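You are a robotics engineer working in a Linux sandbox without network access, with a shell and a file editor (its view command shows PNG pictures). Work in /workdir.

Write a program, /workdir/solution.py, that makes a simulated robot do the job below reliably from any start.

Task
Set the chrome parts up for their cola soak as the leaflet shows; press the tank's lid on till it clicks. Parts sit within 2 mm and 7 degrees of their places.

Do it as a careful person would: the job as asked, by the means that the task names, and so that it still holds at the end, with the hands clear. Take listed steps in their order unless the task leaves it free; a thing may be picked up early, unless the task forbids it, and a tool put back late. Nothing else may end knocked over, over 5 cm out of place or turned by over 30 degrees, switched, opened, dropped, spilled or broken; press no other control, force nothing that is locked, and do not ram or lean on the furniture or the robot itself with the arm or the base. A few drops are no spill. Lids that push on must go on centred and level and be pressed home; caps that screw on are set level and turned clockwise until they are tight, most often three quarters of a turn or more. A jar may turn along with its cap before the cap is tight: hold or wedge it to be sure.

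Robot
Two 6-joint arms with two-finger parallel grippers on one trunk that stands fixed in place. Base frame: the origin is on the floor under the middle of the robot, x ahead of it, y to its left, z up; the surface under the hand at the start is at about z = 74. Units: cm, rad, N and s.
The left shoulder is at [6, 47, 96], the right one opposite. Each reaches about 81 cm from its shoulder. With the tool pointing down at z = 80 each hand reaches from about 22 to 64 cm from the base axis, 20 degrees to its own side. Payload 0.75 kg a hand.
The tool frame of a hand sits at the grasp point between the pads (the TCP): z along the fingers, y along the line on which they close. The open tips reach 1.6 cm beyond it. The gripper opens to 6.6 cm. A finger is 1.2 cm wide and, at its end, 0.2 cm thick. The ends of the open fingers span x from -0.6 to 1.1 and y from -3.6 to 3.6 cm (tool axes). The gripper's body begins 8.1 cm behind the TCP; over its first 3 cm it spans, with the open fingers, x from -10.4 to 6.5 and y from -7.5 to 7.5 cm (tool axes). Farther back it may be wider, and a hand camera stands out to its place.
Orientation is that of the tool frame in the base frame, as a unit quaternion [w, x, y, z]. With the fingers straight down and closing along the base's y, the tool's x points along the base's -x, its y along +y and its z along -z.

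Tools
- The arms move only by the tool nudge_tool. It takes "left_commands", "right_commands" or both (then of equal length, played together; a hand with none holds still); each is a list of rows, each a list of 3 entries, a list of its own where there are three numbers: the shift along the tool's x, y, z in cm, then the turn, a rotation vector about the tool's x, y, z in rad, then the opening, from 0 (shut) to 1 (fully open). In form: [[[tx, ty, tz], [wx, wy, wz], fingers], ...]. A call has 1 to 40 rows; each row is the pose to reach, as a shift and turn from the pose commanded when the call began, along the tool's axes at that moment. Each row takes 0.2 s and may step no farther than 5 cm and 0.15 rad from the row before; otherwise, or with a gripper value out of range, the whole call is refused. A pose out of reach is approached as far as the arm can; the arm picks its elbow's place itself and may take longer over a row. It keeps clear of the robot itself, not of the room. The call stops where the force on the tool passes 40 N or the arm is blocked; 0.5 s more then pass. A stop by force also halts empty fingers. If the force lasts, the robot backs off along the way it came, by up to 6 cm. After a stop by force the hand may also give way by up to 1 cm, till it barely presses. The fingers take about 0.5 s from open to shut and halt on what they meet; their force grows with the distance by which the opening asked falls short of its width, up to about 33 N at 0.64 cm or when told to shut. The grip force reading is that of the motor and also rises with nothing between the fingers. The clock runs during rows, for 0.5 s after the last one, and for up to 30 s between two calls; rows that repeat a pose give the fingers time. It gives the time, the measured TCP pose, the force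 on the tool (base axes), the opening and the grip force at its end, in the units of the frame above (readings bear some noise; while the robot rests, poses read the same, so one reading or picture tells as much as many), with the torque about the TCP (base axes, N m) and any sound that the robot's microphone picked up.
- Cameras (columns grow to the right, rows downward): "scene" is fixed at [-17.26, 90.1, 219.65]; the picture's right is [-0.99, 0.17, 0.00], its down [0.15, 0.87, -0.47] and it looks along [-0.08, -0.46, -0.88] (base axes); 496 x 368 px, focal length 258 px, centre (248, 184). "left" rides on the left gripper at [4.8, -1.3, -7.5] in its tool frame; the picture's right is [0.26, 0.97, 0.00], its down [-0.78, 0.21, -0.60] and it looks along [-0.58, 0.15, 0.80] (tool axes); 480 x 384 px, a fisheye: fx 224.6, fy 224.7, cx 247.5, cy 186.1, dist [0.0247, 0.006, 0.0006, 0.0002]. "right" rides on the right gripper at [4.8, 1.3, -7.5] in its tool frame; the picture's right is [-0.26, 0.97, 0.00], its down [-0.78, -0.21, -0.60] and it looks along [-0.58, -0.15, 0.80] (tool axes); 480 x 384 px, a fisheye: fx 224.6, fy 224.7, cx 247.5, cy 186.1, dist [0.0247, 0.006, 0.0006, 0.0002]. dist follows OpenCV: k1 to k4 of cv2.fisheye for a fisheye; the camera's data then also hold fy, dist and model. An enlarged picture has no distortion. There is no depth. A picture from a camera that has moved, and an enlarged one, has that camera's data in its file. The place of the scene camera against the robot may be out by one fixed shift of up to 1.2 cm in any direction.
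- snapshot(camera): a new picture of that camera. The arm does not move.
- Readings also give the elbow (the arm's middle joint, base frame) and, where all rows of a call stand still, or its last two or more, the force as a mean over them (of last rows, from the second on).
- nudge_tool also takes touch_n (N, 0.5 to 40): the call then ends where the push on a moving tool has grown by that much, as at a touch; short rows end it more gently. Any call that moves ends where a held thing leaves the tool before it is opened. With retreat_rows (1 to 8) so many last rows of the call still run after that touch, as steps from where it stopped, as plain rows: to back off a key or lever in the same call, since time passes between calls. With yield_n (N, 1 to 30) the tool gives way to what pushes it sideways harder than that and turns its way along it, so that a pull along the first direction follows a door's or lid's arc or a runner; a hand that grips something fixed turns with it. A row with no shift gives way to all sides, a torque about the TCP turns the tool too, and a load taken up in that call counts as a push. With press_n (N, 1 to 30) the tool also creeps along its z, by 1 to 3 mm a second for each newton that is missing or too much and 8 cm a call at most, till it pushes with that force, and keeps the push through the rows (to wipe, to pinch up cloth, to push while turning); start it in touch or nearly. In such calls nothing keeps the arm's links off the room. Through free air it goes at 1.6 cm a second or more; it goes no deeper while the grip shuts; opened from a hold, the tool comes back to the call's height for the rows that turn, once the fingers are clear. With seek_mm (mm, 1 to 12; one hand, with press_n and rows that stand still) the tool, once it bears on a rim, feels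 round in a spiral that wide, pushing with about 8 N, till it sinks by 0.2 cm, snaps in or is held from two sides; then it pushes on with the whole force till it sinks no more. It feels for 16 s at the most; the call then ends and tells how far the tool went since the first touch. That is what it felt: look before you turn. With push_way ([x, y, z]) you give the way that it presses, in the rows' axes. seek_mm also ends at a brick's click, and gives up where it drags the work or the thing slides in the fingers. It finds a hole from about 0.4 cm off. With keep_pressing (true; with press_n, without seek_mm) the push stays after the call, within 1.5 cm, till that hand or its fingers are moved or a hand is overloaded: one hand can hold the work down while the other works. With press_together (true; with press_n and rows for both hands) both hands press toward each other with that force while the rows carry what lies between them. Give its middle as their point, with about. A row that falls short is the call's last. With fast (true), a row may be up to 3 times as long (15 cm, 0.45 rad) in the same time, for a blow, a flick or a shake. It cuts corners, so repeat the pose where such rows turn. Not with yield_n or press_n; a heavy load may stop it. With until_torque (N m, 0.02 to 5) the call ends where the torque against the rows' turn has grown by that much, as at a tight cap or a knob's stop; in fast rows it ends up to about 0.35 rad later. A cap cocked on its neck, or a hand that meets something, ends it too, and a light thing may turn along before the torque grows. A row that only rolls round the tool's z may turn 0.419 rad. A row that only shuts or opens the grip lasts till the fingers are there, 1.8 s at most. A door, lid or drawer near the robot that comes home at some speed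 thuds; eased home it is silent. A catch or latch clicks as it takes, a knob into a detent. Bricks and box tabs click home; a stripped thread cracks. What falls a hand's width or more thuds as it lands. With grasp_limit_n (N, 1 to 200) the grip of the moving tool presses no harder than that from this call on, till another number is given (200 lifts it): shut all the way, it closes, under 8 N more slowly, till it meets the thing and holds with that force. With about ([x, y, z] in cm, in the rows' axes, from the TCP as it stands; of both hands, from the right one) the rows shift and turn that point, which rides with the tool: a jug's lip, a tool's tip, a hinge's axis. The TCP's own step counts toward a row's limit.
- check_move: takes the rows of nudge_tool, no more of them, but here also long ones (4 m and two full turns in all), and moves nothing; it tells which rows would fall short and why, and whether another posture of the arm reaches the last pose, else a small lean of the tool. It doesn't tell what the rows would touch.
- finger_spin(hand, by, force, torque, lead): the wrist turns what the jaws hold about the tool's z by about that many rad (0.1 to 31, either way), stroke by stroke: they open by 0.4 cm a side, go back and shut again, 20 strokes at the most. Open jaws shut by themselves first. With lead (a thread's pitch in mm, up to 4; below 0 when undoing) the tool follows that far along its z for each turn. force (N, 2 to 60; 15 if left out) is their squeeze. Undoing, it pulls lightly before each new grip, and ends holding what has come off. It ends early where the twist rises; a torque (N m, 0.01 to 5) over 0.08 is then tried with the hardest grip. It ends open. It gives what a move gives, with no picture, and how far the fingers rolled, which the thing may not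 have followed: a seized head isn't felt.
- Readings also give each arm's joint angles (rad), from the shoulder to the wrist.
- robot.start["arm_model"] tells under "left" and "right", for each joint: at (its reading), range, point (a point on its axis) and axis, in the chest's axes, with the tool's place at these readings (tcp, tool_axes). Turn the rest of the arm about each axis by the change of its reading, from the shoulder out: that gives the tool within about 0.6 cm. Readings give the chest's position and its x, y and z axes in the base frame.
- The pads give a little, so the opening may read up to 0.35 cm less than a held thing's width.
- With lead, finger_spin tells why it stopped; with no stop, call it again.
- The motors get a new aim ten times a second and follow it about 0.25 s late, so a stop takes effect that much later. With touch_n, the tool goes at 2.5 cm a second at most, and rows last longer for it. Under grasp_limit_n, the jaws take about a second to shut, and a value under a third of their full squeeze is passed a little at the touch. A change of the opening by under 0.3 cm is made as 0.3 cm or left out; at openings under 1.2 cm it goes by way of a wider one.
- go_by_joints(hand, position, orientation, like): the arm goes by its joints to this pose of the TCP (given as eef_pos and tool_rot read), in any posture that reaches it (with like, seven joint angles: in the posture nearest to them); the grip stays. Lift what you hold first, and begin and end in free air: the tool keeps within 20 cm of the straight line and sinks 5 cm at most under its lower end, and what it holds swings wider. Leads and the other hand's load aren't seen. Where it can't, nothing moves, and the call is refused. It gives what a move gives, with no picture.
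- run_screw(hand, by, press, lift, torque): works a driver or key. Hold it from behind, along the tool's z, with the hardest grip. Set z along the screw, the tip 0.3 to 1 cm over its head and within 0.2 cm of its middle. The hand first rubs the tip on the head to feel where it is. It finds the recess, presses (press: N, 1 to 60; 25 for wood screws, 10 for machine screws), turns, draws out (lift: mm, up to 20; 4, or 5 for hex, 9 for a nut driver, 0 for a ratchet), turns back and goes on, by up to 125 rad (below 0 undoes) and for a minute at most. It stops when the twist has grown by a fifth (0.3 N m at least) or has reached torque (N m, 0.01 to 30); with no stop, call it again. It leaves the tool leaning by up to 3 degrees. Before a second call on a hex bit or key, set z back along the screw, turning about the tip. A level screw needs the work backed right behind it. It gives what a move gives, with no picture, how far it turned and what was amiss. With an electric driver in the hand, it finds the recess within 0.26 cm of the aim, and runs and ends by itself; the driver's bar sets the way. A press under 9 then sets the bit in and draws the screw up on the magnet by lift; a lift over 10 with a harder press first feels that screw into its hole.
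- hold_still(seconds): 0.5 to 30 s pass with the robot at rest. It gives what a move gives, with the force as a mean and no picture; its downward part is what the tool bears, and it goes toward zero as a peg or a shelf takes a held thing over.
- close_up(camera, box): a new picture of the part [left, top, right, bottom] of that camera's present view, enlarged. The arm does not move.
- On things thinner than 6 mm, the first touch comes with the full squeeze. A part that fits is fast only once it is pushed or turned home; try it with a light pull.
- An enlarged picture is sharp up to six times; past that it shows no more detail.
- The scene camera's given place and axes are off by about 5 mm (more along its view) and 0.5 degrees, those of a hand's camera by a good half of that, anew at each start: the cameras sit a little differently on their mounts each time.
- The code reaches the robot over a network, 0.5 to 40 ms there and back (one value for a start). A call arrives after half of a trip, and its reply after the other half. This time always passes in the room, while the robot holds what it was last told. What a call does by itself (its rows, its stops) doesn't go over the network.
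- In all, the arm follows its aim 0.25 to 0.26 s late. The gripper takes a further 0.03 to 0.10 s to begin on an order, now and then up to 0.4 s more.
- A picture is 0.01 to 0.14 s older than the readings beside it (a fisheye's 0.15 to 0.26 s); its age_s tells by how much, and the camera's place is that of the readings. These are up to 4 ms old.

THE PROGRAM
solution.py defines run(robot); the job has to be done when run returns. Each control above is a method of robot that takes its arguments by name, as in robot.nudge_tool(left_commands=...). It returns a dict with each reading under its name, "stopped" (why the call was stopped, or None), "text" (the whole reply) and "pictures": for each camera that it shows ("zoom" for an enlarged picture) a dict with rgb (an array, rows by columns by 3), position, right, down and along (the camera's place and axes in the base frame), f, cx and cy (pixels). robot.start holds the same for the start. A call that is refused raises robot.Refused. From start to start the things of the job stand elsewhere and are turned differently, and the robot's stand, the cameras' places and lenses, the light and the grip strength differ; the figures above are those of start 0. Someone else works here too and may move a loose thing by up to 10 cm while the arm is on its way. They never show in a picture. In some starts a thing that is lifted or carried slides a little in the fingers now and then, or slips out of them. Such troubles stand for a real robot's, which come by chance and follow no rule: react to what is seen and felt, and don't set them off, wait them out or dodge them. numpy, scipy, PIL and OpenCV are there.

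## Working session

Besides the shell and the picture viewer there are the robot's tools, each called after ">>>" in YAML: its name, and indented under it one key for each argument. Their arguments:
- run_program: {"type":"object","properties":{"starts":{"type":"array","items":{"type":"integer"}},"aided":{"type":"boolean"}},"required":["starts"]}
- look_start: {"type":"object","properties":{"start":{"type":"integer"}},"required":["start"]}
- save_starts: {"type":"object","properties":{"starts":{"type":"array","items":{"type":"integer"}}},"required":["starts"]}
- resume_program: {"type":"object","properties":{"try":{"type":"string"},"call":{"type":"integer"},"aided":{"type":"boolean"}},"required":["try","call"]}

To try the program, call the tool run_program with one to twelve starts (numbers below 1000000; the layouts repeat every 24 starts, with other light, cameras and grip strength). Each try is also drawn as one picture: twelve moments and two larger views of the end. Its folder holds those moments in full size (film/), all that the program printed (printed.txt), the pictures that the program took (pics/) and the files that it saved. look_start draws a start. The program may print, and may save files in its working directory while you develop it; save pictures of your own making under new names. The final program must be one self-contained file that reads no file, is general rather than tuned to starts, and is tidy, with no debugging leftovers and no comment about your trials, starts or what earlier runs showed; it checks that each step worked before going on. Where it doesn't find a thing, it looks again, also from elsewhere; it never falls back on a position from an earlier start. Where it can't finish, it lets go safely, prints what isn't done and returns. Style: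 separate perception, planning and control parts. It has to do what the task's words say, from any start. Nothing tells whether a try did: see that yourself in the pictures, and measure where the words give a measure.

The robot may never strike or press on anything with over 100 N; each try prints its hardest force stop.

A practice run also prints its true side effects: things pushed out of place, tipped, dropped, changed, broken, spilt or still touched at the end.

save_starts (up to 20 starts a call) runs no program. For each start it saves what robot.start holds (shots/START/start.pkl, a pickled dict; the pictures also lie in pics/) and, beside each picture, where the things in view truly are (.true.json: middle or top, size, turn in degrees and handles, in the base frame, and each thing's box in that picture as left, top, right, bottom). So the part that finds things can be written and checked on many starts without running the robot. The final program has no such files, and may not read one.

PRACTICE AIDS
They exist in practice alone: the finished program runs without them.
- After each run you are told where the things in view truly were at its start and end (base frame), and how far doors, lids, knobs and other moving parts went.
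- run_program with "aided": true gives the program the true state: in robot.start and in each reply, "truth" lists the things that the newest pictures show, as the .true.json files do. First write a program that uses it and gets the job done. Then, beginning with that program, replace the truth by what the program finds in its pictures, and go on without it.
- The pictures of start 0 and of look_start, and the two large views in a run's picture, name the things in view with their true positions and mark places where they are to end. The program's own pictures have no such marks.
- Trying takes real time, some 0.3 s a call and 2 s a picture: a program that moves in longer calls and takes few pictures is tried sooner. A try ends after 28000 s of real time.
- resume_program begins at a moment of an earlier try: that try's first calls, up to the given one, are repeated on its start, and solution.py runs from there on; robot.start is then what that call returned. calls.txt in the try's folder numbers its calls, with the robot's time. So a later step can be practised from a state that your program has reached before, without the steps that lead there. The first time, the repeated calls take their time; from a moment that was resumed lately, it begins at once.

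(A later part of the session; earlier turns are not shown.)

```bash
cd /workdir && cat src/25_kinds.py src/70_arm.py
```

```text
# ======================================================================================
# The kinds of things: how they look, how they may lie and where they may be gripped
# ======================================================================================

PINCH = np.array([0.3, 0, 1.2])  # the spot between the fingertips, in the tool frame
X, Y = np.eye(3)[:2]
TILTS = (-45, -36, -28, -20, -13, -6, 0, 6, 13, 20, 28, 36, 45)
ALL_ROUND = TILTS + tuple(range(55, 310, 14))


class Grip:
    """The tool's pose in a thing's frame, the thing's width there, and the opening with which the fingers come."""

    def __init__(self, T, width, cost=0.0):
        self.T, self.width, self.cost = T, width, cost
        self.gap = min(FULL_OPENING, width + 1.6)

    def clears(self, body):
        return all(gap_between(shape, T, body, np.eye(4)) > (0.8 if shape is WRIST else 0.02)
                   for shape, T in hand_parts(self.T, self.gap))


def pinches(point, closing, approach, width, tilts=TILTS, cost=0.0, ways=(1, -1)):
    """The grips at a point with the hand either way round, and tilted about the line on which it closes."""
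    frames = [np.stack([way * np.cross(closing, approach), way * closing, approach], 1) @ rot_y(tilt * DEG)
              for way in ways for tilt in tilts]
    return [Grip(pose(point - R @ PINCH, R), width, cost) for R in frames]


class Kind:
    """A kind of thing. It looks the same after a turn by period about its z; rests are the ways it may lie.

    It is put into its place by one of the seating grips; the rough ones only serve to move it or set it upright."""

    def __init__(self, name, shape, colour, period, seating=(), rests=(), body=None, rough=()):
        self.name, self.shape, self.colour, self.period = name, shape, colour, period
        self.body = body or shape
        self.seating = [grip for grip in seating if grip.clears(self.body)]
        self.grips = self.seating + [grip for grip in rough if grip.clears(self.body)]
        self.rests = [np.eye(3)] + list(rests)
        self.turns = np.array([pose(rotation=rot_z(a)) for a in np.arange(0, 6.28, period or 15 * DEG)])

    def rest_at(self, T):
        return min(self.rests + [UPSIDE_DOWN] * (not self.period), key=lambda rest: abs(rest[2, 2] - T[2, 2]))


ON_SIDE, UPSIDE_DOWN = rot_x(90 * DEG), rot_x(180 * DEG)

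tank_kind = Kind('tank', TANK, 'glass', np.pi, body=TANK_WALLS,
                 rough=[grip for x in (-5, 0, 5) for grip in pinches((x, -6.02, 4.8), Y, -UP, 0.33, cost=abs(x) / 20)]
                 + [grip for x in (-8.02, 8.02) for y in (-3, 0) for grip in pinches((x, y, 4.8), X, -UP, 0.33, cost=0.4)])
rack_kind = Kind('rack', RACK, 'yellow', 2 * np.pi,
                 pinches((0, 0, 3.3), Y, -UP, 1.0) + pinches((0, 0, 3.3), X, -UP, 2.4, cost=2))
lid_kind = Kind('lid', LID, 'blue', np.pi,
                [grip for a in np.arange(0, 180, 15) for grip in pinches((0, 0, 1.95), rot_z(a * DEG) @ Y, -UP, 3.0)])
stand_kind = Kind('funnel stand', STAND, 'wood', 0)
funnel_kind = Kind('funnel', FUNNEL, 'red', 0, pinches((0, 0, 4.45), Y, -UP, 5.4, ALL_ROUND),
                   [rot_y(63 * DEG), UPSIDE_DOWN])
rim_kind = Kind('rim', RIM, 'grey', 0, pinches((0, 0, 1.05), Y, -UP, 3.6, ALL_ROUND), [rot_y(90 * DEG)])
grille_kind = Kind('grille', GRILLE, 'grey', np.pi, pinches((0, 0, 2.3), Y, -UP, 1.2), [ON_SIDE],
                   rough=[grip for x in (-2.8, 2.8) for grip in pinches((x, 0.1, 1.5), UP, -Y, 3.0)])
bumper_kind = Kind('bumper', BUMPER, 'grey', np.pi, rests=[ON_SIDE],
                   seating=pinches((0, 0, 2.42), X, -UP, 6.2, range(-15, 16, 5), ways=[1]),
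                   rough=[grip for x in (-2.7, 2.7) for grip in pinches((x, 0, 1.95), Y, -UP, 1.4)]
                   + [grip for x in (-4.6, 4.6) for grip in pinches((x, 0.05, 0.95), UP, -Y, 1.9)])
SLOTTED = (grille_kind, bumper_kind)


class Seat:
    """A part's place on its host, and how deep it sinks in there.

    entries are the part's poses as it goes in, relative to its place."""

    def __init__(self, name, kind, host_kind, position, depth, entries=None):
        self.name, self.kind, self.host_kind, self.local, self.depth = name, kind, host_kind, pose(position), depth
        self.entries = kind.turns if entries is None else entries
        self.host_in_tank = raised(np.eye(4), {rack_kind: TANK_FLOOR, lid_kind: LID_SEAT}.get(host_kind, 0))

    def poses(self, host):
        return host @ self.local @ self.entries


# The grille goes in leaning about its inner edge, which keeps the fingers off the tank's wall.
# The bumper goes in one way round, so that the hand's camera is over the tank and not behind its wall.
GRILLE_LEAN = pose((0, -0.6, 0), rot_x(5 * DEG)) @ pose((0, 0.6, 0))
SEATS = [Seat('the rack into the tank', rack_kind, tank_kind, (0, 0, TANK_FLOOR), 0.1),
         Seat('a rim onto the left peg', rim_kind, rack_kind, (*PEGS[0], PLATE_TOP), PEG_TOP - PLATE_TOP),
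         Seat('a rim onto the right peg', rim_kind, rack_kind, (*PEGS[1], PLATE_TOP), PEG_TOP - PLATE_TOP),
         Seat('the grille into the short slot', grille_kind, rack_kind, (*GRILLE_SLOT, PLATE_TOP), SLOT_DEPTH,
              GRILLE_LEAN @ grille_kind.turns),
         Seat('the bumper into the long slot', bumper_kind, rack_kind, (*BUMPER_SLOT, PLATE_TOP), SLOT_DEPTH,
              bumper_kind.turns[:1]),
         Seat('the lid onto the tank', lid_kind, tank_kind, (0, 0, LID_SEAT), TANK_TOP - LID_SEAT),
         Seat("the funnel into the lid's neck", funnel_kind, lid_kind, (0, 0, NECK_TOP - SPOUT), SPOUT)]
STAND_SEAT = Seat('the funnel into its stand', funnel_kind, stand_kind, (0, 0, 2.0 - SPOUT), SPOUT)


class Thing:
    """A thing in the room. It stands by itself, or rides with its carrier: another thing or a hand."""

    def __init__(self, kind, T):
        self.kind, self.carrier, self.local = kind, None, T
        self.seat = self.width = self.gripped = None
        self.detours = self.seatings = 0

    @property
    def T(self):
        return self.local if self.carrier is None else self.carrier.T @ self.local

    @T.setter
    def T(self, T):
        self.local = T if self.carrier is None else inv(self.carrier.T) @ T

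    def ride(self, carrier):
        T = self.T
        self.carrier = carrier
        self.T = T

    @property
    def loose(self):
        return self.seat not in SEATS

    def rides(self, carrier):
        return self.carrier is carrier or (isinstance(self.carrier, Thing) and self.carrier.rides(carrier))

    @property
    def middle(self):
        return apply(self.T, self.kind.body.middle)

    def nearest_seat(self):
        """Of the seats for its kind on its carrier the nearest, and the pose there that is most like its own."""
        options = [(seat, seat.local @ turn) for seat in SEATS if seat.kind is self.kind for turn in self.kind.turns]
        return min(options, key=lambda option: np.linalg.norm(difference(option[1], self.local)))

    def height_over(self, T):
        """How far the thing's highest corner is over where it would be at T."""
        corners = self.kind.body.corners
        return (apply(self.T, corners) - apply(T, corners))[:, 2].max()


# ======================================================================================
# Control: one arm
# ======================================================================================

class Friction:
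    """Learns how far each joint rests from its command: a sag, and a play to either side of it."""

    SCATTER = np.array([1.5, 1.3, 1.8, 2.2, 2.4, 2.5]) * 1e-3
    USUAL = np.array([[0, -23, -8, 1, -1, 0], [2.2, 16.5, 4.5, 2.5, 3, 3]]).T * 1e-3
    SPREAD = np.array([[1, 5, 4, 2, 2.5, 1.2], [0.8, 2.5, 2, 1, 1.3, 1.2]]).T * 1e-3

    def __init__(self):
        self.x = self.USUAL.copy()
        self.P = np.array([np.diag(spread ** 2) for spread in self.SPREAD])

    def lead(self, way):
        return self.x[:, 0] + way * self.x[:, 1]

    def forget(self, travel):
        self.P[:, [0, 1], [0, 1]] += self.SPREAD ** 2 * (0.5 * min(travel, 1) + 0.005)

    def learn(self, way, lead, change):
        """A joint that has stayed where it was needs more lead than it had."""
        for j in np.nonzero(way)[0]:
            h, stuck = np.array([1, way[j]]), change[j] * way[j] < 6e-4
            variance = h @ self.P[j] @ h + self.SCATTER[j] ** 2
            gain = self.P[j] @ h / variance
            self.x[j] += gain * np.clip(lead[j] - h @ self.x[j] + stuck * way[j] * variance ** 0.5, -0.015, 0.015)
            self.P[j] -= np.outer(gain, h @ self.P[j]) * (not stuck)
        self.x = np.clip(self.x, self.USUAL - 2.5 * self.SPREAD, self.USUAL + 2.5 * self.SPREAD)


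class Arm:
    """Moves one arm. The joints stick, so each is led past its goal."""

    STIFFNESS = np.array([35000, 35000, 35000, 12000, 12000, 12000])  # N cm per rad

    def __init__(self, robot, side):
        self.robot, self.side, self.sign = robot, side, 1 if side == 'left' else -1
        self.kin = Kinematics(robot.start['arm_model'][side], np.round(robot.start['chest position'], 1))
        self.cal = Calibration(self.kin, side)
        self.friction = Friction()
        self.lens = robot.start['pictures'][side]
        self.gap = FULL_OPENING
        self.q, self.heard = None, ''
        self.read(robot.start)
        self.aim = self.kin.forward(self.q + self.friction.lead(0))

    def read(self, reply):
        """Takes the readings from a reply; the finer reading of the position sharpens the joint angles."""
        q = np.array(reply[self.side + '_joint angles'], float)[JOINTS]
        J = self.kin.jacobian(q)[:3]
        miss = reply[self.side + '_eef_pos'] - self.kin.forward(q)[:3, 3]
        if self.q is not None:
            self.friction.forget(np.linalg.norm((q - self.q)[1:5]))
        self.q = q + J.T @ np.linalg.solve(J @ J.T + 300 * np.eye(3), miss)
        self.opening = reply[self.side + '_opening']
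        self.force = np.array(reply[self.side + '_force'], float)
        self.heard += str(reply.get('heard') or '')
        self.cal.advance(self.q)

    @property
    def T(self):
        return self.cal.tool(self.q)

    @property
    def borne(self):
        """Whether something pushes the tool up harder than the joints' friction can make it seem."""
        return self.force[2] > 6

    def heard_click(self):
        return 'click' in self.heard or 'snap' in self.heard

    def send(self, aims, gaps=None, **options):
        """Plays commanded poses (base frame) as rows, filling in rows where a step is too long."""
        gaps = [self.gap] * len(aims) if gaps is None else gaps
        rows, last = [], self.aim
        for aim, gap in zip(aims, gaps):
            step = difference(aim, last)
            count = int(max(np.linalg.norm(step[:3]) / 4.8, np.linalg.norm(step[3:]) / 0.145)) + 1
            rows += [(moved(last, step * k / count), gap) for k in range(1, count + 1)]
            last = aim
        for first in range(0, len(rows), 40):
            part = rows[first:first + 40]
            local = [(inv(self.aim) @ aim, gap) for aim, gap in part]
            commands = [[T[:3, 3].tolist(), rot_log(T[:3, :3]).tolist(), float(np.clip(gap / FULL_OPENING, 0, 1))]
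                        for T, gap in local]
            reply = self.robot.nudge_tool(**{self.side + '_commands': commands}, **options)
            self.read(reply)
            self.aim, self.gap = part[-1]
            if reply['stopped'] or 'out of reach' in reply['text']:
                self.aim = self.kin.forward(self.q + self.friction.lead(0))
                return reply['stopped'] or 'out of reach'
        return None

    def step(self, goal, way, push=None):
        """A short, exact move to joint readings; way tells for each joint the direction in which it goes.

        push is the downward force (N) with which the tool is to bear on what it may touch; None in free air."""
        start = self.q
        command = goal + self.friction.lead(way) - (push or 0) * self.kin.jacobian(goal)[2] / self.STIFFNESS
        aim = self.kin.forward(command)
        try:
            reply = self.robot.go_by_joints(
                hand=self.side, position=aim[:3, 3].tolist(), like=np.insert(command, 2, 0).tolist(),
                orientation=np.roll(Rotation.from_matrix(aim[:3, :3]).as_quat(), 1).tolist())
        except self.robot.Refused:
            return self.send([aim] * 2)
        self.read(reply)
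        self.aim = aim
        if push is None and not reply['stopped'] and not self.borne:
            self.friction.learn(way, command - self.q, self.q - start)
        return reply['stopped']

    def follow(self, path, rest=1):
        """Follows joint readings row by row; returns why the arm stopped short, or None."""
        aims, last, way = [], self.q, np.zeros(6)
        for q in path:
            moving = abs(q - last) > 4e-4
            way = np.where(moving, np.sign(q - last), way)
            last = np.where(moving, q, last)
            aims.append(self.kin.forward(q + self.friction.lead(way)))
        return self.send(aims + aims[-1:] * rest)

    def close_in(self, T, weights, push=None, pull=(0, 0, 0)):
        """One exact step toward T by those joints whose move gains more than it scatters; pull is a force to exert."""
        J = weights[:, None] * self.kin.jacobian(self.q)
        miss = difference(T, self.T)
        if np.linalg.norm(miss[:3]) > 6 or np.linalg.norm(miss[3:]) > 0.6:
            raise Trouble(f'the {self.side} hand is far from where it should be')
        miss *= weights
        scatter = ((J * Friction.SCATTER) ** 2).sum(0)
        options = []
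        for used in list(itertools.product((0, 1), repeat=6))[1:]:
            if push is not None and not used[1]:
                continue
            change = np.linalg.solve((J * used).T @ (J * used) + 0.3 * np.eye(6), (J * used).T @ miss)
            options.append((((miss - J @ change) ** 2).sum() + scatter @ used, change))
        change = min(options, key=lambda option: option[0])[1] + pull @ self.kin.jacobian(self.q)[:3] / self.STIFFNESS
        way = np.sign(np.round(change, 6))
        way[1] = 1 if push else way[1]
        return self.step(self.q + change, way, push)

    def sink(self, T, weights, pace=0.2, force=4.5):
        """Goes straight down toward T in short steps, till something bears the tool or it is well under T."""
        push, stalled, height = 0.0, False, self.T[2, 3] - T[2, 3]
        while height > -0.35 and push <= 11:
            ahead = 0 if stalled else np.clip(height, 0.05, pace)
            self.close_in(raised(T, height - ahead), np.r_[weights[:2], 1, weights[3:]], push)
            way, height = height - self.T[2, 3] + T[2, 3], self.T[2, 3] - T[2, 3]
            stalled = way < 0.3 * pace
            if stalled and push and self.force[2] > force:
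                break
            push = push + 2.6 if stalled else max(0.0, push - 2)

    def settle(self, T, tolerance, tries=6, weights=np.array([1, 1, 0.4, 2, 2, 3])):
        """Creeps up on a pose in free air; returns the weighted distance that is left."""
        for attempt in range(tries + 1):
            left = np.linalg.norm(weights * difference(T, self.T))
            if left < tolerance or attempt == tries or (attempt and self.borne):
                return left
            self.close_in(T, weights)

    def line(self, T, pace=2.0):
        """Moves the tool straight to T, by about pace cm a row."""
        start = self.T
        step = difference(T, start)
        count = int(max(np.linalg.norm(step[:3]), 30 * np.linalg.norm(step[3:])) / pace) + 1
        return self.follow([self.cal.joints(moved(start, step * k / count)) for k in range(1, count + 1)])

    def swing(self, T, pace=4.0):
        """Goes to T by the joints, keeping the tool's height even."""
        start, goal = self.q, self.cal.joints(T)
        z0 = self.T[2, 3]
        count = int(max(np.linalg.norm(T[:3, 3] - self.T[:3, 3]), 30 * abs(goal - start).max()) / pace * 1.3) + 2
        path = []
        for s in (1 - np.cos(np.pi * np.arange(1, count + 1) / count)) / 2:
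            via = self.cal.tool(start + (goal - start) * s)
            via[2, 3] = max(via[2, 3], z0 + (T[2, 3] - z0) * s)
            path.append(self.cal.joints(via))
        return self.follow(path)

    def relax(self):
        """Takes the lead off all joints, so that the tool stays where it is when the fingers move."""
        self.step(self.q, np.zeros(6), 0)

    def grip(self, gap, **options):
        return self.send([self.aim] * 3, [gap] * 3, **options)

    def park(self):
        """Takes the hand up and back to its own side."""
        home = pose((27, 36 * self.sign, 102), rot_z(-0.5 * self.sign) @ rot_y(np.pi))
        if np.linalg.norm(home[:3, 3] - self.T[:3, 3]) > 6:
            if self.T[2, 3] < CLUTTER_TOP + 3:
                self.line(raised(self.T, CLUTTER_TOP + 4 - self.T[2, 3]))
            self.swing(home)
```

```bash
cd /workdir && cat src/75_eyes.py; cat src/20_shapes.py; cat dev.py t_a.py
```

```text
# ======================================================================================
# Perception on the robot: looking at the room and at single things
# ======================================================================================

SURVEY_SPOTS = np.array([(42, 36), (57, 34), (57, 19), (54, 4), (44, 15), (34, 4), (34, 22)])
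SURVEY_HEIGHT = 98.0
WINDOW_HAZE = 2.0  # by how much the lid's window weakens the edges behind it
SURE = dict(yellow=0.2, blue=0.25, red=0.25, wood=0.2, glass=0.2, grey=0.2)  # the least quality of a true fit


class Eyes:
    """Takes pictures with the hands' cameras and keeps the things' poses up to date."""

    def __init__(self, robot, arms, room):
        self.robot, self.arms, self.room = robot, arms, room
        self.rounds = 0

    def shoot(self, arm):
        arm.read(self.robot.hold_still(seconds=0.5))
        return Shot(self.robot.snapshot(camera=arm.side)['pictures'][arm.side], arm.q, arm.opening)

    def view(self, arm):
        shot = self.shoot(arm)
        anchor(arm.cal, shot, self.room.board.origin)
        view = shot.view(arm.cal)
        view.camera = arm.side
        view.blockers += [(*part, 0.15) for other in self.arms if other is not arm
                          for part in hand_parts(other.T, other.opening)]
        self.room.board.mute(view)
        return view

    def enlarged(self, view, thing):
        """A closer picture of a thing, if it is small in the view that a camera has now."""
        uv = view.project(apply(thing.T, thing.kind.shape.corners))
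        size = view.rgb.shape[1::-1]
        half = int(np.ptp(uv, axis=0).max() / 2) + 18
        if half > 130:
            return view
        x, y = np.clip((uv.max(0) + uv.min(0)) / 2, half, np.subtract(size, half)).astype(int).tolist()
        reply = self.robot.close_up(camera=view.camera, box=[x - half, y - half, x + half, y + half])
        closer = View(reply['pictures']['zoom'], view.T)
        closer.blockers = view.blockers
        self.room.board.mute(closer)
        return closer

    def tour(self, arm, take):
        """Takes a picture from each of the spots over one arm's half of the table; each round has other spots."""
        shift = 2.5 * min(self.rounds, 1) * np.array([np.cos(2.4 * self.rounds), np.sin(2.4 * self.rounds)])
        pictures = []
        for x, y in SURVEY_SPOTS + shift:
            for _, tool in lookouts(arm, (x, y * arm.sign, SURVEY_HEIGHT))[:1]:
                arm.swing(tool)
                pictures.append(take(arm))
        arm.park()
        return pictures

    def survey(self):
        """Views of the whole work area. The first ones also calibrate the arms and show the board."""
        for arm in self.arms:
            arm.park()
        self.rounds += 1
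        if self.room.board:
            return [view for arm in self.arms for view in self.tour(arm, self.view)]
        origin, views = calibrate(self.arms, {arm: self.tour(arm, self.shoot) for arm in self.arms})
        self.room.board = Board(views, origin)
        for view in views:
            self.room.board.mute(view)
        return views

    def recheck(self, views):
        """Forgets the things that the views do not show where they were. A loaded tank is sought by its load."""
        room = self.room
        for thing in [thing for thing in room.things if thing.loose and not thing.carrier]:
            marks = [part for part in room.load(thing) if part.kind in (rack_kind, lid_kind)]
            if marks:
                mark = max(marks, key=lambda part: part.T[2, 3])
                poses = relocated(views, room.board, mark).T @ mark.kind.turns @ inv(mark.local)
                thing.T = levelled(min(poses, key=lambda T: abs(wrap(yaw_of(T) - yaw_of(thing.T)))), BOARD_Z)
            elif fit_in_survey(views, room.board, thing.kind, thing.T).quality < 0.2:
                room.forget(thing)

    def fit(self, views, thing, *spreads):
        """Fits a thing in views, leaving out what other things hide of it. A wider spread has to fit better."""
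        blockers = [(LID_FRAME if other.kind is lid_kind else other.kind.body, other.T, 0.1)
                    for other in self.room.things if other is not thing and other.kind is not tank_kind]
        fits = [fit_shape(thing.kind.shape, thing.T, views, spread, blockers) for spread in spreads]
        return max(fits, key=lambda fit: fit.quality * 0.93 ** fits.index(fit))

    def update(self, views, thing, *spreads):
        fit = self.fit(views, thing, *spreads)
        if fit.quality < SURE[thing.kind.colour]:
            raise Trouble(f'the {thing.kind.name} does not show where it should be', thing)
        thing.T = fit.T

    def standing(self, view, thing, *shifts):
        """Sharpens the pose of a thing that stands on the ground or on its host, within about these shifts."""
        board, upright = self.room.board, tilt_of(thing.T) < 0.5
        turns = [45 * shift / thing.kind.body.radius if thing.kind.period or not upright else 0.01 for shift in shifts]
        if thing.seat:
            thing.local = levelled(thing.local, thing.seat.local[2, 3])
        elif upright and not thing.carrier and not board.astride(thing.kind.body, thing.T):
            thing.T = levelled(thing.T, board.ground(*thing.T[:2, 3]))
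        spreads = [spread_of(np.eye(3), (shift, shift, 0.04), (0.4, 0.4, turn)) if thing.carrier
                   else ground_spread(board, thing.kind, thing.T, shift, turn) for shift, turn in zip(shifts, turns)]
        self.update([self.enlarged(view, thing)], thing, *spreads)

    def face_of(self, views, rim):
        """A rim has the same outline either way up; its spokes tell which it is."""
        if abs(rim.T[2, 2]) > 0.8 and any(shows_spokes(view, rim.T) for view in views) != (rim.T[2, 2] > 0):
            rim.T = rim.T @ pose(2 * RIM.middle, UPSIDE_DOWN)

    def contents(self, views, closer):
        """Measures the tank, the rack and its parts in views from two sides, which tell their heights as well."""
        tank, rack = self.room.one(tank_kind), self.room.one(rack_kind)
        self.update(views, tank, spread_of(np.eye(3), (0.2, 0.2, 0.04), (0.4, 0.4, 1)))
        self.update(closer, rack, spread_of(np.eye(3), (0.2, 0.2, 0.08), (0.6, 0.6, 1.2)))
        for part in self.room.load(rack):
            turns = (0.7, 3, 1) if part.kind in SLOTTED else (4, 4, 0.01)
            part.local = part.nearest_seat()[1]
            self.update(closer, part, spread_of(rack.T[:3, :3], (0.1, 0.1, 0.05), np.minimum(turns, 1)),
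                        spread_of(rack.T[:3, :3], (0.2, 0.15, 0.4), turns))
            if chrome_share(closer, part.kind.shape, part.T) < 0.86:
                raise Trouble(f'the {part.kind.name} is not on the rack', part)
            if part.kind is rim_kind:
                self.face_of(closer, part)

    def through_lid(self, view):
        """Sharpens the tank's pose by the rack, which shows through the lid's window. The lid may have drawn it along."""
        tank, rack, lid = (self.room.one(kind) for kind in (tank_kind, rack_kind, lid_kind))
        closer, fits = self.enlarged(view, rack), []
        closer.features = WINDOW_HAZE * edge_features(closer)
        for tank.T in (tank.T, shifted(tank.T, (lid.T - tank.T)[:3, 3] * [1, 1, 0])):
            fits.append(self.fit([closer], rack, spread_of(np.eye(3), (0.15, 0.15, 0.03), (0.3, 0.3, 1))))
        fit = max(fits, key=lambda fit: fit.quality)
        tank.T = fit.T @ inv(rack.local)
        if fit.quality < SURE['yellow']:
            raise Trouble('the tank does not show where it should be')

    def held(self, view, thing):
        """Measures how a thing sits in the fingers; it may have slid along their faces."""
        tool = thing.carrier.T
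        thing.local = moved(thing.gripped, difference(thing.local, thing.gripped) * [1, 0, 1, 0, 1, 0])
        spreads = [spread_of(tool[:3, :3], (shift, 0.03, shift), (1, turn, 1.2), apply(tool, PINCH) - thing.T[:3, 3])
                   for shift, turn in ((0.12, 2), (0.35, 8))]
        self.update([self.enlarged(view, thing)], thing, *spreads)

    def offered(self, view, thing):
        """Measures where a thing is that the other hand holds out."""
        self.update([self.enlarged(view, thing)], thing, spread_of(np.eye(3), 0.2, 1.5, thing.middle - thing.T[:3, 3]))


# ======================================================================================
# The shapes of the things. Each frame has its origin under the middle and x along the length.
# ======================================================================================

BOARD_Z = 74.6
TABLE_Z = 74.0
BOARD_WIDTH = 72.0
GRID_PITCH = 2.0
FULL_OPENING = 6.6


def outline(half_x, half_y, radius, z, at=(0, 0)):
    """The corners of a level rectangle with rounded corners."""
    steps = 0 if radius == 0 else 3 if radius < 0.55 else 5 if radius < 1.2 else 8
    corners = []
    for k, (sx, sy) in enumerate(((1, 1), (-1, 1), (-1, -1), (1, -1))):
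        for a in (k + np.linspace(0, 1, steps + 1)) * np.pi / 2:
            corners.append([at[0] + sx * (half_x - radius) + radius * np.cos(a),
                            at[1] + sy * (half_y - radius) + radius * np.sin(a), z])
    return np.array(corners)


def circle(radius, z, at=(0, 0)):
    return outline(radius, radius, radius, z, at)


def block(half_x, half_y, radius, low, high, at=(0, 0)):
    return np.vstack([outline(half_x, half_y, radius, z, at) for z in (low, high)])


def turned(*profile, at=(0, 0)):
    return np.vstack([circle(radius, z, at) for radius, z in profile])


def mirrored(points, *axes):
    points = np.array(points, float)
    for axis in axes:
        points = np.vstack([points, points * np.where(np.arange(3) == axis, -1, 1)])
    return points


class Shape:
    """Convex solids and lines drawn on them, as points along all edges that a picture may show.

    Each line is a closed loop of points with the normal of the face that it lies on, or None."""

    def __init__(self, solids, lines=(), spacing=0.3, contrast=0.15):
        self.contrast = contrast
        self.planes, edges, faces, rng = [], [], [np.zeros((0, 6))], np.random.default_rng(0)
        for corners in solids:
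            hull = ConvexHull(corners)
            normals = hull.equations[:, :3]
            self.planes.append(np.unique(hull.equations.round(5), axis=0))
            a, b, c = corners[hull.simplices.T]
            areas = np.linalg.norm(np.cross(b - a, c - a), axis=1)
            facets = rng.choice(len(areas), 150, p=areas / areas.sum())
            mixes = rng.dirichlet((2, 2, 2), (150, 1))
            faces.append(np.c_[(mixes @ corners[hull.simplices[facets]])[:, 0], normals[facets]])
            for a, neighbours in enumerate(hull.neighbors):
                for k, b in enumerate(neighbours):
                    if a < b and normals[a] @ normals[b] < 0.9999:
                        ends = corners[np.delete(hull.simplices[a], k)]
                        edges.append((*ends, normals[a], normals[b], normals[a] @ normals[b] < 0.8))
        for loop, normal in lines:
            sides = (UP, -UP) if normal is None else (normal, normal)
            edges += [(a, b, *sides, True) for a, b in zip(loop, np.roll(loop, -1, 0))][:1 if len(loop) == 2 else None]
        rows = []
        for a, b, first, second, sharp in edges:
            length = np.linalg.norm(b - a)
            count = max(1, round(length / spacing))
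            rows += [np.r_[a + (b - a) * (k + 0.5) / count, unit(b - a), first, second, sharp, length / count]
                     for k in range(count) if length > 1e-3]
        rows = np.array(rows)
        self.points, self.tangents, self.first, self.second = np.split(rows[:, :12], 4, 1)
        self.sharp, self.lengths = rows[:, 12] > 0, rows[:, 13]
        self.face_points, self.face_normals = np.split(np.vstack(faces), 2, 1)
        self.corners = np.vstack(list(solids) + [loop for loop, _ in lines])
        self.probes = np.vstack([self.points] + [corners.mean(0) for corners in solids])
        self.middle = (self.corners.max(0) + self.corners.min(0)) / 2
        self.radius = np.linalg.norm(self.corners - self.middle, axis=1).max()

    def hides(self, points, eye, margin=-0.03):
        """Which points lie behind the solids as seen from the eye, all in the shape's frame."""
        hidden = np.zeros(len(points), bool)
        for planes in self.planes:
            start = points @ planes[:, :3].T + planes[:, 3] - margin
            slope = (eye - points) @ planes[:, :3].T
            t = -start / np.where(abs(slope) < 1e-9, 1e-9, slope)
            hidden |= np.where(slope < -1e-9, t, 0).max(1) < np.where(slope < -1e-9, 1, t).min(1).clip(None, 1)
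        return hidden

    def distance(self, points):
        """A lower bound of each point's distance from the solids; below zero inside them."""
        return np.min([(points @ planes[:, :3].T + planes[:, 3]).max(1) for planes in self.planes], 0)

    def visible(self, eye):
        """Indices of the points on creases and silhouettes that the eye sees."""
        first, second = (((eye - self.points) * normal).sum(1) > 0 for normal in (self.first, self.second))
        index = np.nonzero((first != second) | (first & self.sharp))[0]
        return index[~self.hides(self.points[index], eye)]


PLATE_TOP, SLOT_TOP, PEG_TOP = 0.4, 1.03, 1.8
SLOT_DEPTH, SPOUT = SLOT_TOP - PLATE_TOP, 1.8
TANK_FLOOR, TANK_TOP, LID_SEAT, NECK_TOP = 0.5, 6.2, 5.4, 2.8
PEGS = [(-4.7, 0), (4.7, 0)]
GRILLE_SLOT, BUMPER_SLOT = (0, 3.6), (0, -3.6)

RACK = Shape([block(7.5, 5.5, 0.75, 0, PLATE_TOP),
              mirrored([(1.2, 0.5, PLATE_TOP), (1.2, 0.5, 4.1), (1.05, 0.5, 4.45), (0.7, 0.5, 4.6)], 0, 1),
              block(4.14, 0.95, 0, PLATE_TOP, SLOT_TOP, GRILLE_SLOT),
              block(5.94, 1.04, 0, PLATE_TOP, SLOT_TOP, BUMPER_SLOT)]
             + [turned((0.3, PLATE_TOP), (0.3, 1.6), (0.19, PEG_TOP), at=peg) for peg in PEGS],
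             [(outline(3.88, 0.68, 0, SLOT_TOP, GRILLE_SLOT), UP), (outline(5.68, 0.78, 0, SLOT_TOP, BUMPER_SLOT), UP)]
             + [(outline(0.2, 0.7, 0, PLATE_TOP, (x, y)), UP) for x in (-6.6, -2.4, 2.4, 6.6) for y in (-1.7, 1.7)])
RIM = Shape([turned((1.8, 0), (1.8, 1.8))], [(circle(radius, 1.8), UP) for radius in (1.615, 0.33)])
GRILLE = Shape([block(3.77, 0.58, 0, 0, 2.94)])
BUMPER = Shape([mirrored([(5.57, 0.69, 0), (5.57, 0.69, 1.34), (5.57, 0.41, 1.93)], 0, 1)]
               + [np.vstack([outline(0.4 - inset, 0.69 - inset, 0.26 - inset, z, (x, 0))
                             for inset, z in ((0, 1.2), (0, 2.37), (0.08, 2.6), (0.22, 2.7))]) for x in (-2.69, 2.69)])
LID = Shape([block(8.55, 6.55, 0.45, 0, 1.12), turned((1.5, 1.12), (1.5, 2.78))],
            [(outline(7.42, 5.42, 0, 1.12), UP), (circle(0.78, 2.78), UP)], spacing=0.4)
LID_FRAME = Shape([block(8.55, 0.56, 0, 0, 1.12, (0, y)) for y in (-5.99, 5.99)] + [turned((1.5, 1.12), (1.5, 2.78))]
                  + [block(0.56, 6.55, 0, 0, 1.12, (x, 0)) for x in (-7.99, 7.99)])
FUNNEL = Shape([turned((0.97, 2.1), (2.7, 4.0), (2.7, 5.1)), turned((0.97, 1.7), (0.97, 2.1)),
                turned((0.49, 0), (0.65, 1.7))], [(circle(2.54, 5.1), UP)])
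STAND = Shape([turned((2.4, 0), (2.4, 2.0))], [(circle(0.75, 2.0), UP)])
TANK = Shape([], [(outline(8.18, 6.18, 0.8, 6.18), None), (outline(7.86, 5.86, 0.55, 6.18), None)],
             spacing=0.4, contrast=0.06)
TANK_WALLS = Shape([block(8.2, 0.16, 0, 0, TANK_TOP, (0, y)) for y in (-6.03, 6.03)]
                   + [block(0.16, 6.2, 0, 0, TANK_TOP, (x, 0)) for x in (-8.03, 8.03)])

# The hand, in the tool frame. A finger's frame is shifted outward by half of the opening.
FINGERTIP = np.array([(-0.2, 0, 1.6), (0.8, 0, 1.6), (-0.2, 0.03, 1.6), (0.8, 0.03, 1.6),
                      (-1.87, 0.48, -3), (2.14, 0.48, -3), (-1.87, 1.61, -3), (1.88, 1.61, -3)])
OPEN_TIPS = Shape([(FINGERTIP + [0, 3.35, 0]) * [1, side, 1] for side in (1, -1)], contrast=0.3)
FINGER = Shape([np.vstack([FINGERTIP, [(x, 1.9, -3) for x in (-1.87, 1.88)], [(0.3, 0.15, 1.6)]]),
                np.vstack([block(2.0, 0.7, 0, -3, -3, (0.1, 1.2)), block(2.9, 1.0, 0, -8, -4.8, (0.05, 1.7))])],
               spacing=0.5)
WRIST = Shape([block(2.3, 7.5, 0, -10, -7.5), block(4.2, 2.4, 0, -13.5, -9, (-6.4, 0)),
               block(2.2, 2.7, 0, -10, -7.1, (4.5, 0)), block(3.6, 3.6, 0, -23, -10)], spacing=1.5)


def hand_parts(tool, gap):
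    """The hand's shapes with their poses; the second finger is the mirror image of the first."""
    return [(FINGER, tool @ pose((0, side * gap / 2, 0), np.diag([1, side, 1]))) for side in (1, -1)] + [(WRIST, tool)]


def resting(shape, rotation):
    """The pose in which a shape, turned so, stands on z = 0 with its middle over the origin."""
    return pose(-np.r_[(rotation @ shape.middle)[:2], (shape.corners @ rotation[2]).min()], rotation)


def gap_between(first, A, second, B):
    """About how far two shapes at the poses A and B are apart; below zero where they overlap."""
    apart = np.linalg.norm(apply(A, first.middle) - apply(B, second.middle)) - first.radius - second.radius
    if apart > 3:
        return apart
    return min(second.distance(apply(inv(B) @ A, first.probes)).min(),
               first.distance(apply(inv(A) @ B, second.probes)).min())
# ---- dev instrumentation
import pickle,time
np.set_printoptions(precision=2,suppress=True,linewidth=200)
LOG=open('log.txt','w'); REC=[]; CROPS=[]
_print=print
def log(*a): _print(f'[{len(REC)}]',*a,file=LOG,flush=True)
def fmt(d): return '(%.1f %.1f %.1f mm; %.1f %.1f %.1f deg)'%tuple(np.asarray(d)*np.r_[10,10,10,57.3,57.3,57.3])
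class Rec:
    def __init__(s,r): s.r=r; s.start=r.start; s.Refused=r.Refused; s.truth=r.start.get('truth')
    def __getattr__(s,n):
        def f(**k):
            try: rep=getattr(s.r,n)(**k)
            except s.r.Refused as e: log('REFUSED',n,str(e)[:200]); REC.append((n,k,None)); raise
            REC.append((n,k,{a:(b if a!='pictures' else {c:{x:y for x,y in p.items() if x!='rgb'} for c,p in b.items()}) for a,b in rep.items()}))
            if rep.get('truth'): s.truth=rep['truth']
            if rep.get('stopped'): log('STOP',n,rep['stopped'])
            for l in rep['text'].split('\n'):
                if any(w in l for w in('sound','heard','click','thud','short')): log('TEXT',l[:200])
            return rep
        return f
def overlay_(view,sh,T,blockers,text,size=300):
    uv=view.project(apply(T,sh.corners)); c=(uv.max(0)+uv.min(0))/2; half=min(np.ptp(uv,axis=0).max()*.6+4,260); z=size/(2*half); o=c-half
    im=cv2.warpAffine(view.rgb,np.array([[z,0,-o[0]*z],[0,z,-o[1]*z]]),(size,size),flags=cv2.INTER_LINEAR); im=np.ascontiguousarray((255*(im/255.)**.7).astype(np.uint8))
    i=sh.visible(apply(inv(T),view.T[:3,3])); i=i[in_sight(view,apply(T,sh.points[i]),blockers)]
    for p in (view.project(apply(T,sh.points[i]))-o)*z: cv2.circle(im,(int(p[0]+.5),int(p[1]+.5)),0,(255,0,255),-1)
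    cv2.putText(im,text,(2,12),0,.42,(0,0,0),3); cv2.putText(im,text,(2,12),0,.42,(255,255,0),1); return im
_fit=fit_shape; _efit=Eyes.fit; CUR=[None]
def fit_shape(shape,guess,views,spread,blockers=(),starts=4):
    f=_fit(shape,guess,views,spread,blockers,starts)
    if CUR[0]:
        t=f'{CUR[0]} q{f.quality:.2f}'; log('fit',t,'seen %.0f'%f.seen,fmt(difference(f.T,guess))); CROPS.append(overlay_(views[-1],shape,f.T,blockers,f'{len(REC)} {t}'))
    return f
def efit(self,views,thing,*a,**k):
    CUR[0]=thing.kind.name+(' held' if isinstance(thing.carrier,Arm) else '')
    try: return _efit(self,views,thing,*a,**k)
    finally: CUR[0]=None
Eyes.fit=efit
_anchor=anchor
def anchor(cal,shot,origin):
    b=cal.camera(shot.q); ok=_anchor(cal,shot,origin)
    if tuple(origin)!=(0,0): log('anchor',ok,fmt(difference(cal.camera(shot.q),b)))
    return ok
def traced(cls,n,show=lambda *a:''):
    g=getattr(cls,n)
    def f(self,*a,**k):
        log(n,*[getattr(getattr(x,'kind',0),'name',None) or getattr(x,'side',None) or ('%s %s %.1f tilt %.0f'%(x.arm.side,x.thing.kind.name,x.cost,180-tilt_of(x.poses[0]@x.grip.T)/DEG) if isinstance(x,Plan) else '') for x in a]); r=g(self,*a,**k); t=show(self,a,r)
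        if t: log(' ->',n,t)
        return r
    setattr(cls,n,f)
for n in('pick','move','put_away','hand_over','drag','insert','close_lid','release'): traced(Hands,n)
for n in('take_stock','bring_tank','check_load','centre_rack','make_room'): traced(Job,n)
_settle=Arm.settle
def settle(self,T,*a):
    n=len(REC); r=_settle(self,T,*a); log('settle',len(REC)-n,'%.2f'%r,fmt(difference(self.T,T))); return r
Arm.settle=settle
def finish(robot):
    pickle.dump(dict(rec=REC,start=robot.start),open('rec.pkl','wb'))
    for k in range(0,len(CROPS),24):
        c=CROPS[k:k+24]; c=c+[0*c[0]]*(-len(c)%6); cv2.imwrite(f'fits{k//24}.jpg',np.vstack([np.hstack(c[i:i+6]) for i in range(0,len(c),6)])[...,::-1])
_sink=Arm.sink
def sink(self,T,*a,**k):
    self.trace=T; r=_sink(self,T,*a,**k); self.trace=None; log('sunk %.2f'%(self.T[2,3]-T[2,3]),' | '.join(TR)); TR.clear(); return r
Arm.sink=sink; Arm.trace=None; TR=[]
_step=Arm.step
def step(self,goal,way,push=None):
    r=_step(self,goal,way,push)
    if self.trace is None and push is not None and way.any(): log('pushed',fmt(difference(self.T,self.cal.tool(goal))),'at',self.T[:3,3],self.force)
    if self.trace is not None: TR.append('%.1f %.1f %.1f'%tuple(10*difference(self.T,self.trace)[:3])+(' p%.1f F%.0f'%(push,self.force[2]) if push else ''))
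    return r
Arm.step=step
import io,base64,zlib
def _named(): return {('SEATS',i):s for i,s in enumerate(SEATS)}|{'STAND_SEAT':STAND_SEAT}|{k:v for k,v in globals().items() if isinstance(v,(Kind,Shape)) or (isinstance(v,type) and v.__module__==Kind.__module__)}
def checkpoint(state,robot):
    ids={id(v):k for k,v in _named().items()}; ids[id(robot)]='robot'
    class P(pickle.Pickler):
        def persistent_id(s,o): return ids.get(id(o))
    b=io.BytesIO(); P(b).dump((len(REC),{k:v for k,v in robot.start.items()},state)); open(f'ck{len(REC)}.pkl','wb').write(b.getvalue()); log('CHECKPOINT')
def restore(robot):
    names=_named()|{'robot':robot}
    class U(pickle.Unpickler):
        def persistent_load(s,k): return names[k]
    n,start,state=U(io.BytesIO(zlib.decompress(base64.b64decode(CK)))).load(); robot.start=start; REC.extend([('',{},None)]*n)
    S={s.name:s for s in SEATS+[STAND_SEAT]}
    for a in state.arms: a.__dict__.setdefault('heard','')
    state.__dict__.setdefault('bias',np.zeros(3))
    for t in state.room.things:
        t.seat=t.seat and S[t.seat.name]; t.__dict__.setdefault('detours',0); t.__dict__.setdefault('seatings',int(bool(t.seat))); t.__dict__.setdefault('gripped',t.local)
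    if getattr(state,'held',0): state.held=(*state.held[:2],S[state.held[2].name])
    return state
_ph=Hands.press_home
def press_home(self,arm,lid):
    arm.trace=self.room.one(tank_kind).T@pose((0,0,LID_SEAT))@inv(lid.local); arm.trace=pose(arm.T[:3,3]-lid.T[:3,3]+apply(self.room.one(tank_kind).T,(0,0,LID_SEAT)))
    try: return _ph(self,arm,lid)
    finally: arm.trace=None; log('pressed',' | '.join(TR)); TR.clear()
Hands.press_home=press_home
FITS=[]
_fit2=fit_shape
def fit_shape(shape,guess,views,spread,blockers=(),starts=4):
    f=_fit2(shape,guess,views,spread,blockers,starts)
    if CUR[0]:
        nm={id(v):k for k,v in globals().items() if isinstance(v,Shape)}; v=views[0]
        FITS.append(dict(n=len(REC),name=CUR[0],guess=guess,spread=spread,T=f.T,q=f.quality,cam=v.T,zoom=v.dist is None,blockers=[(nm[id(s)],T,m) for s,T,m in list(blockers)+v.blockers]))
    return f
_finish=finish
def finish(robot):
    pickle.dump(FITS,open('fits.pkl','wb')); _finish(robot)
_ns=Job.next_step
def next_step(self):
    if getattr(self,'held',None): h,self.held=self.held,None; _sh(self,*h)
    else:
        try: _ns(self)
        except Exception as e:
            import traceback; log('TROUBLE',repr(e) if isinstance(e,Trouble) else traceback.format_exc()); raise
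    log('STATE',' '.join('%s(%.2f %.2f %.2f %.0f/%.0f)'%(t.kind.name[-3:],*t.local[:3,3],yaw_of(t.local)/DEG,tilt_of(t.local)/DEG) for t in self.room.things if t.seat or self.station is None)); checkpoint(self,self.eyes.robot)
Job.next_step=next_step
_sh=Job.seat_held
def seat_held(self,*h):
    self.held=h; checkpoint(self,self.eyes.robot); self.held=None; _sh(self,*h)
Job.seat_held=seat_held
_ts=Job.take_stock
def take_stock(self):
    checkpoint(self,self.eyes.robot); _ts(self); log('STOCK',' '.join('%s(%.1f %.1f %.1f %.0f/%.0f)'%(t.kind.name[-3:],*t.middle,yaw_of(t.T)/DEG,tilt_of(t.T)/DEG) for t in self.room.things))
Job.take_stock=take_stock
_ho=Thing.height_over
def height_over(self,T):
    h=_ho(self,T); log('height',self.kind.name,'%.2f'%h,fmt(difference(self.T,T))); return h
Thing.height_over=height_over
def run(robot):
    robot=Rec(robot)
    try: (restore(robot) if CK else Job(robot)).run()
    finally: finish(robot)
```

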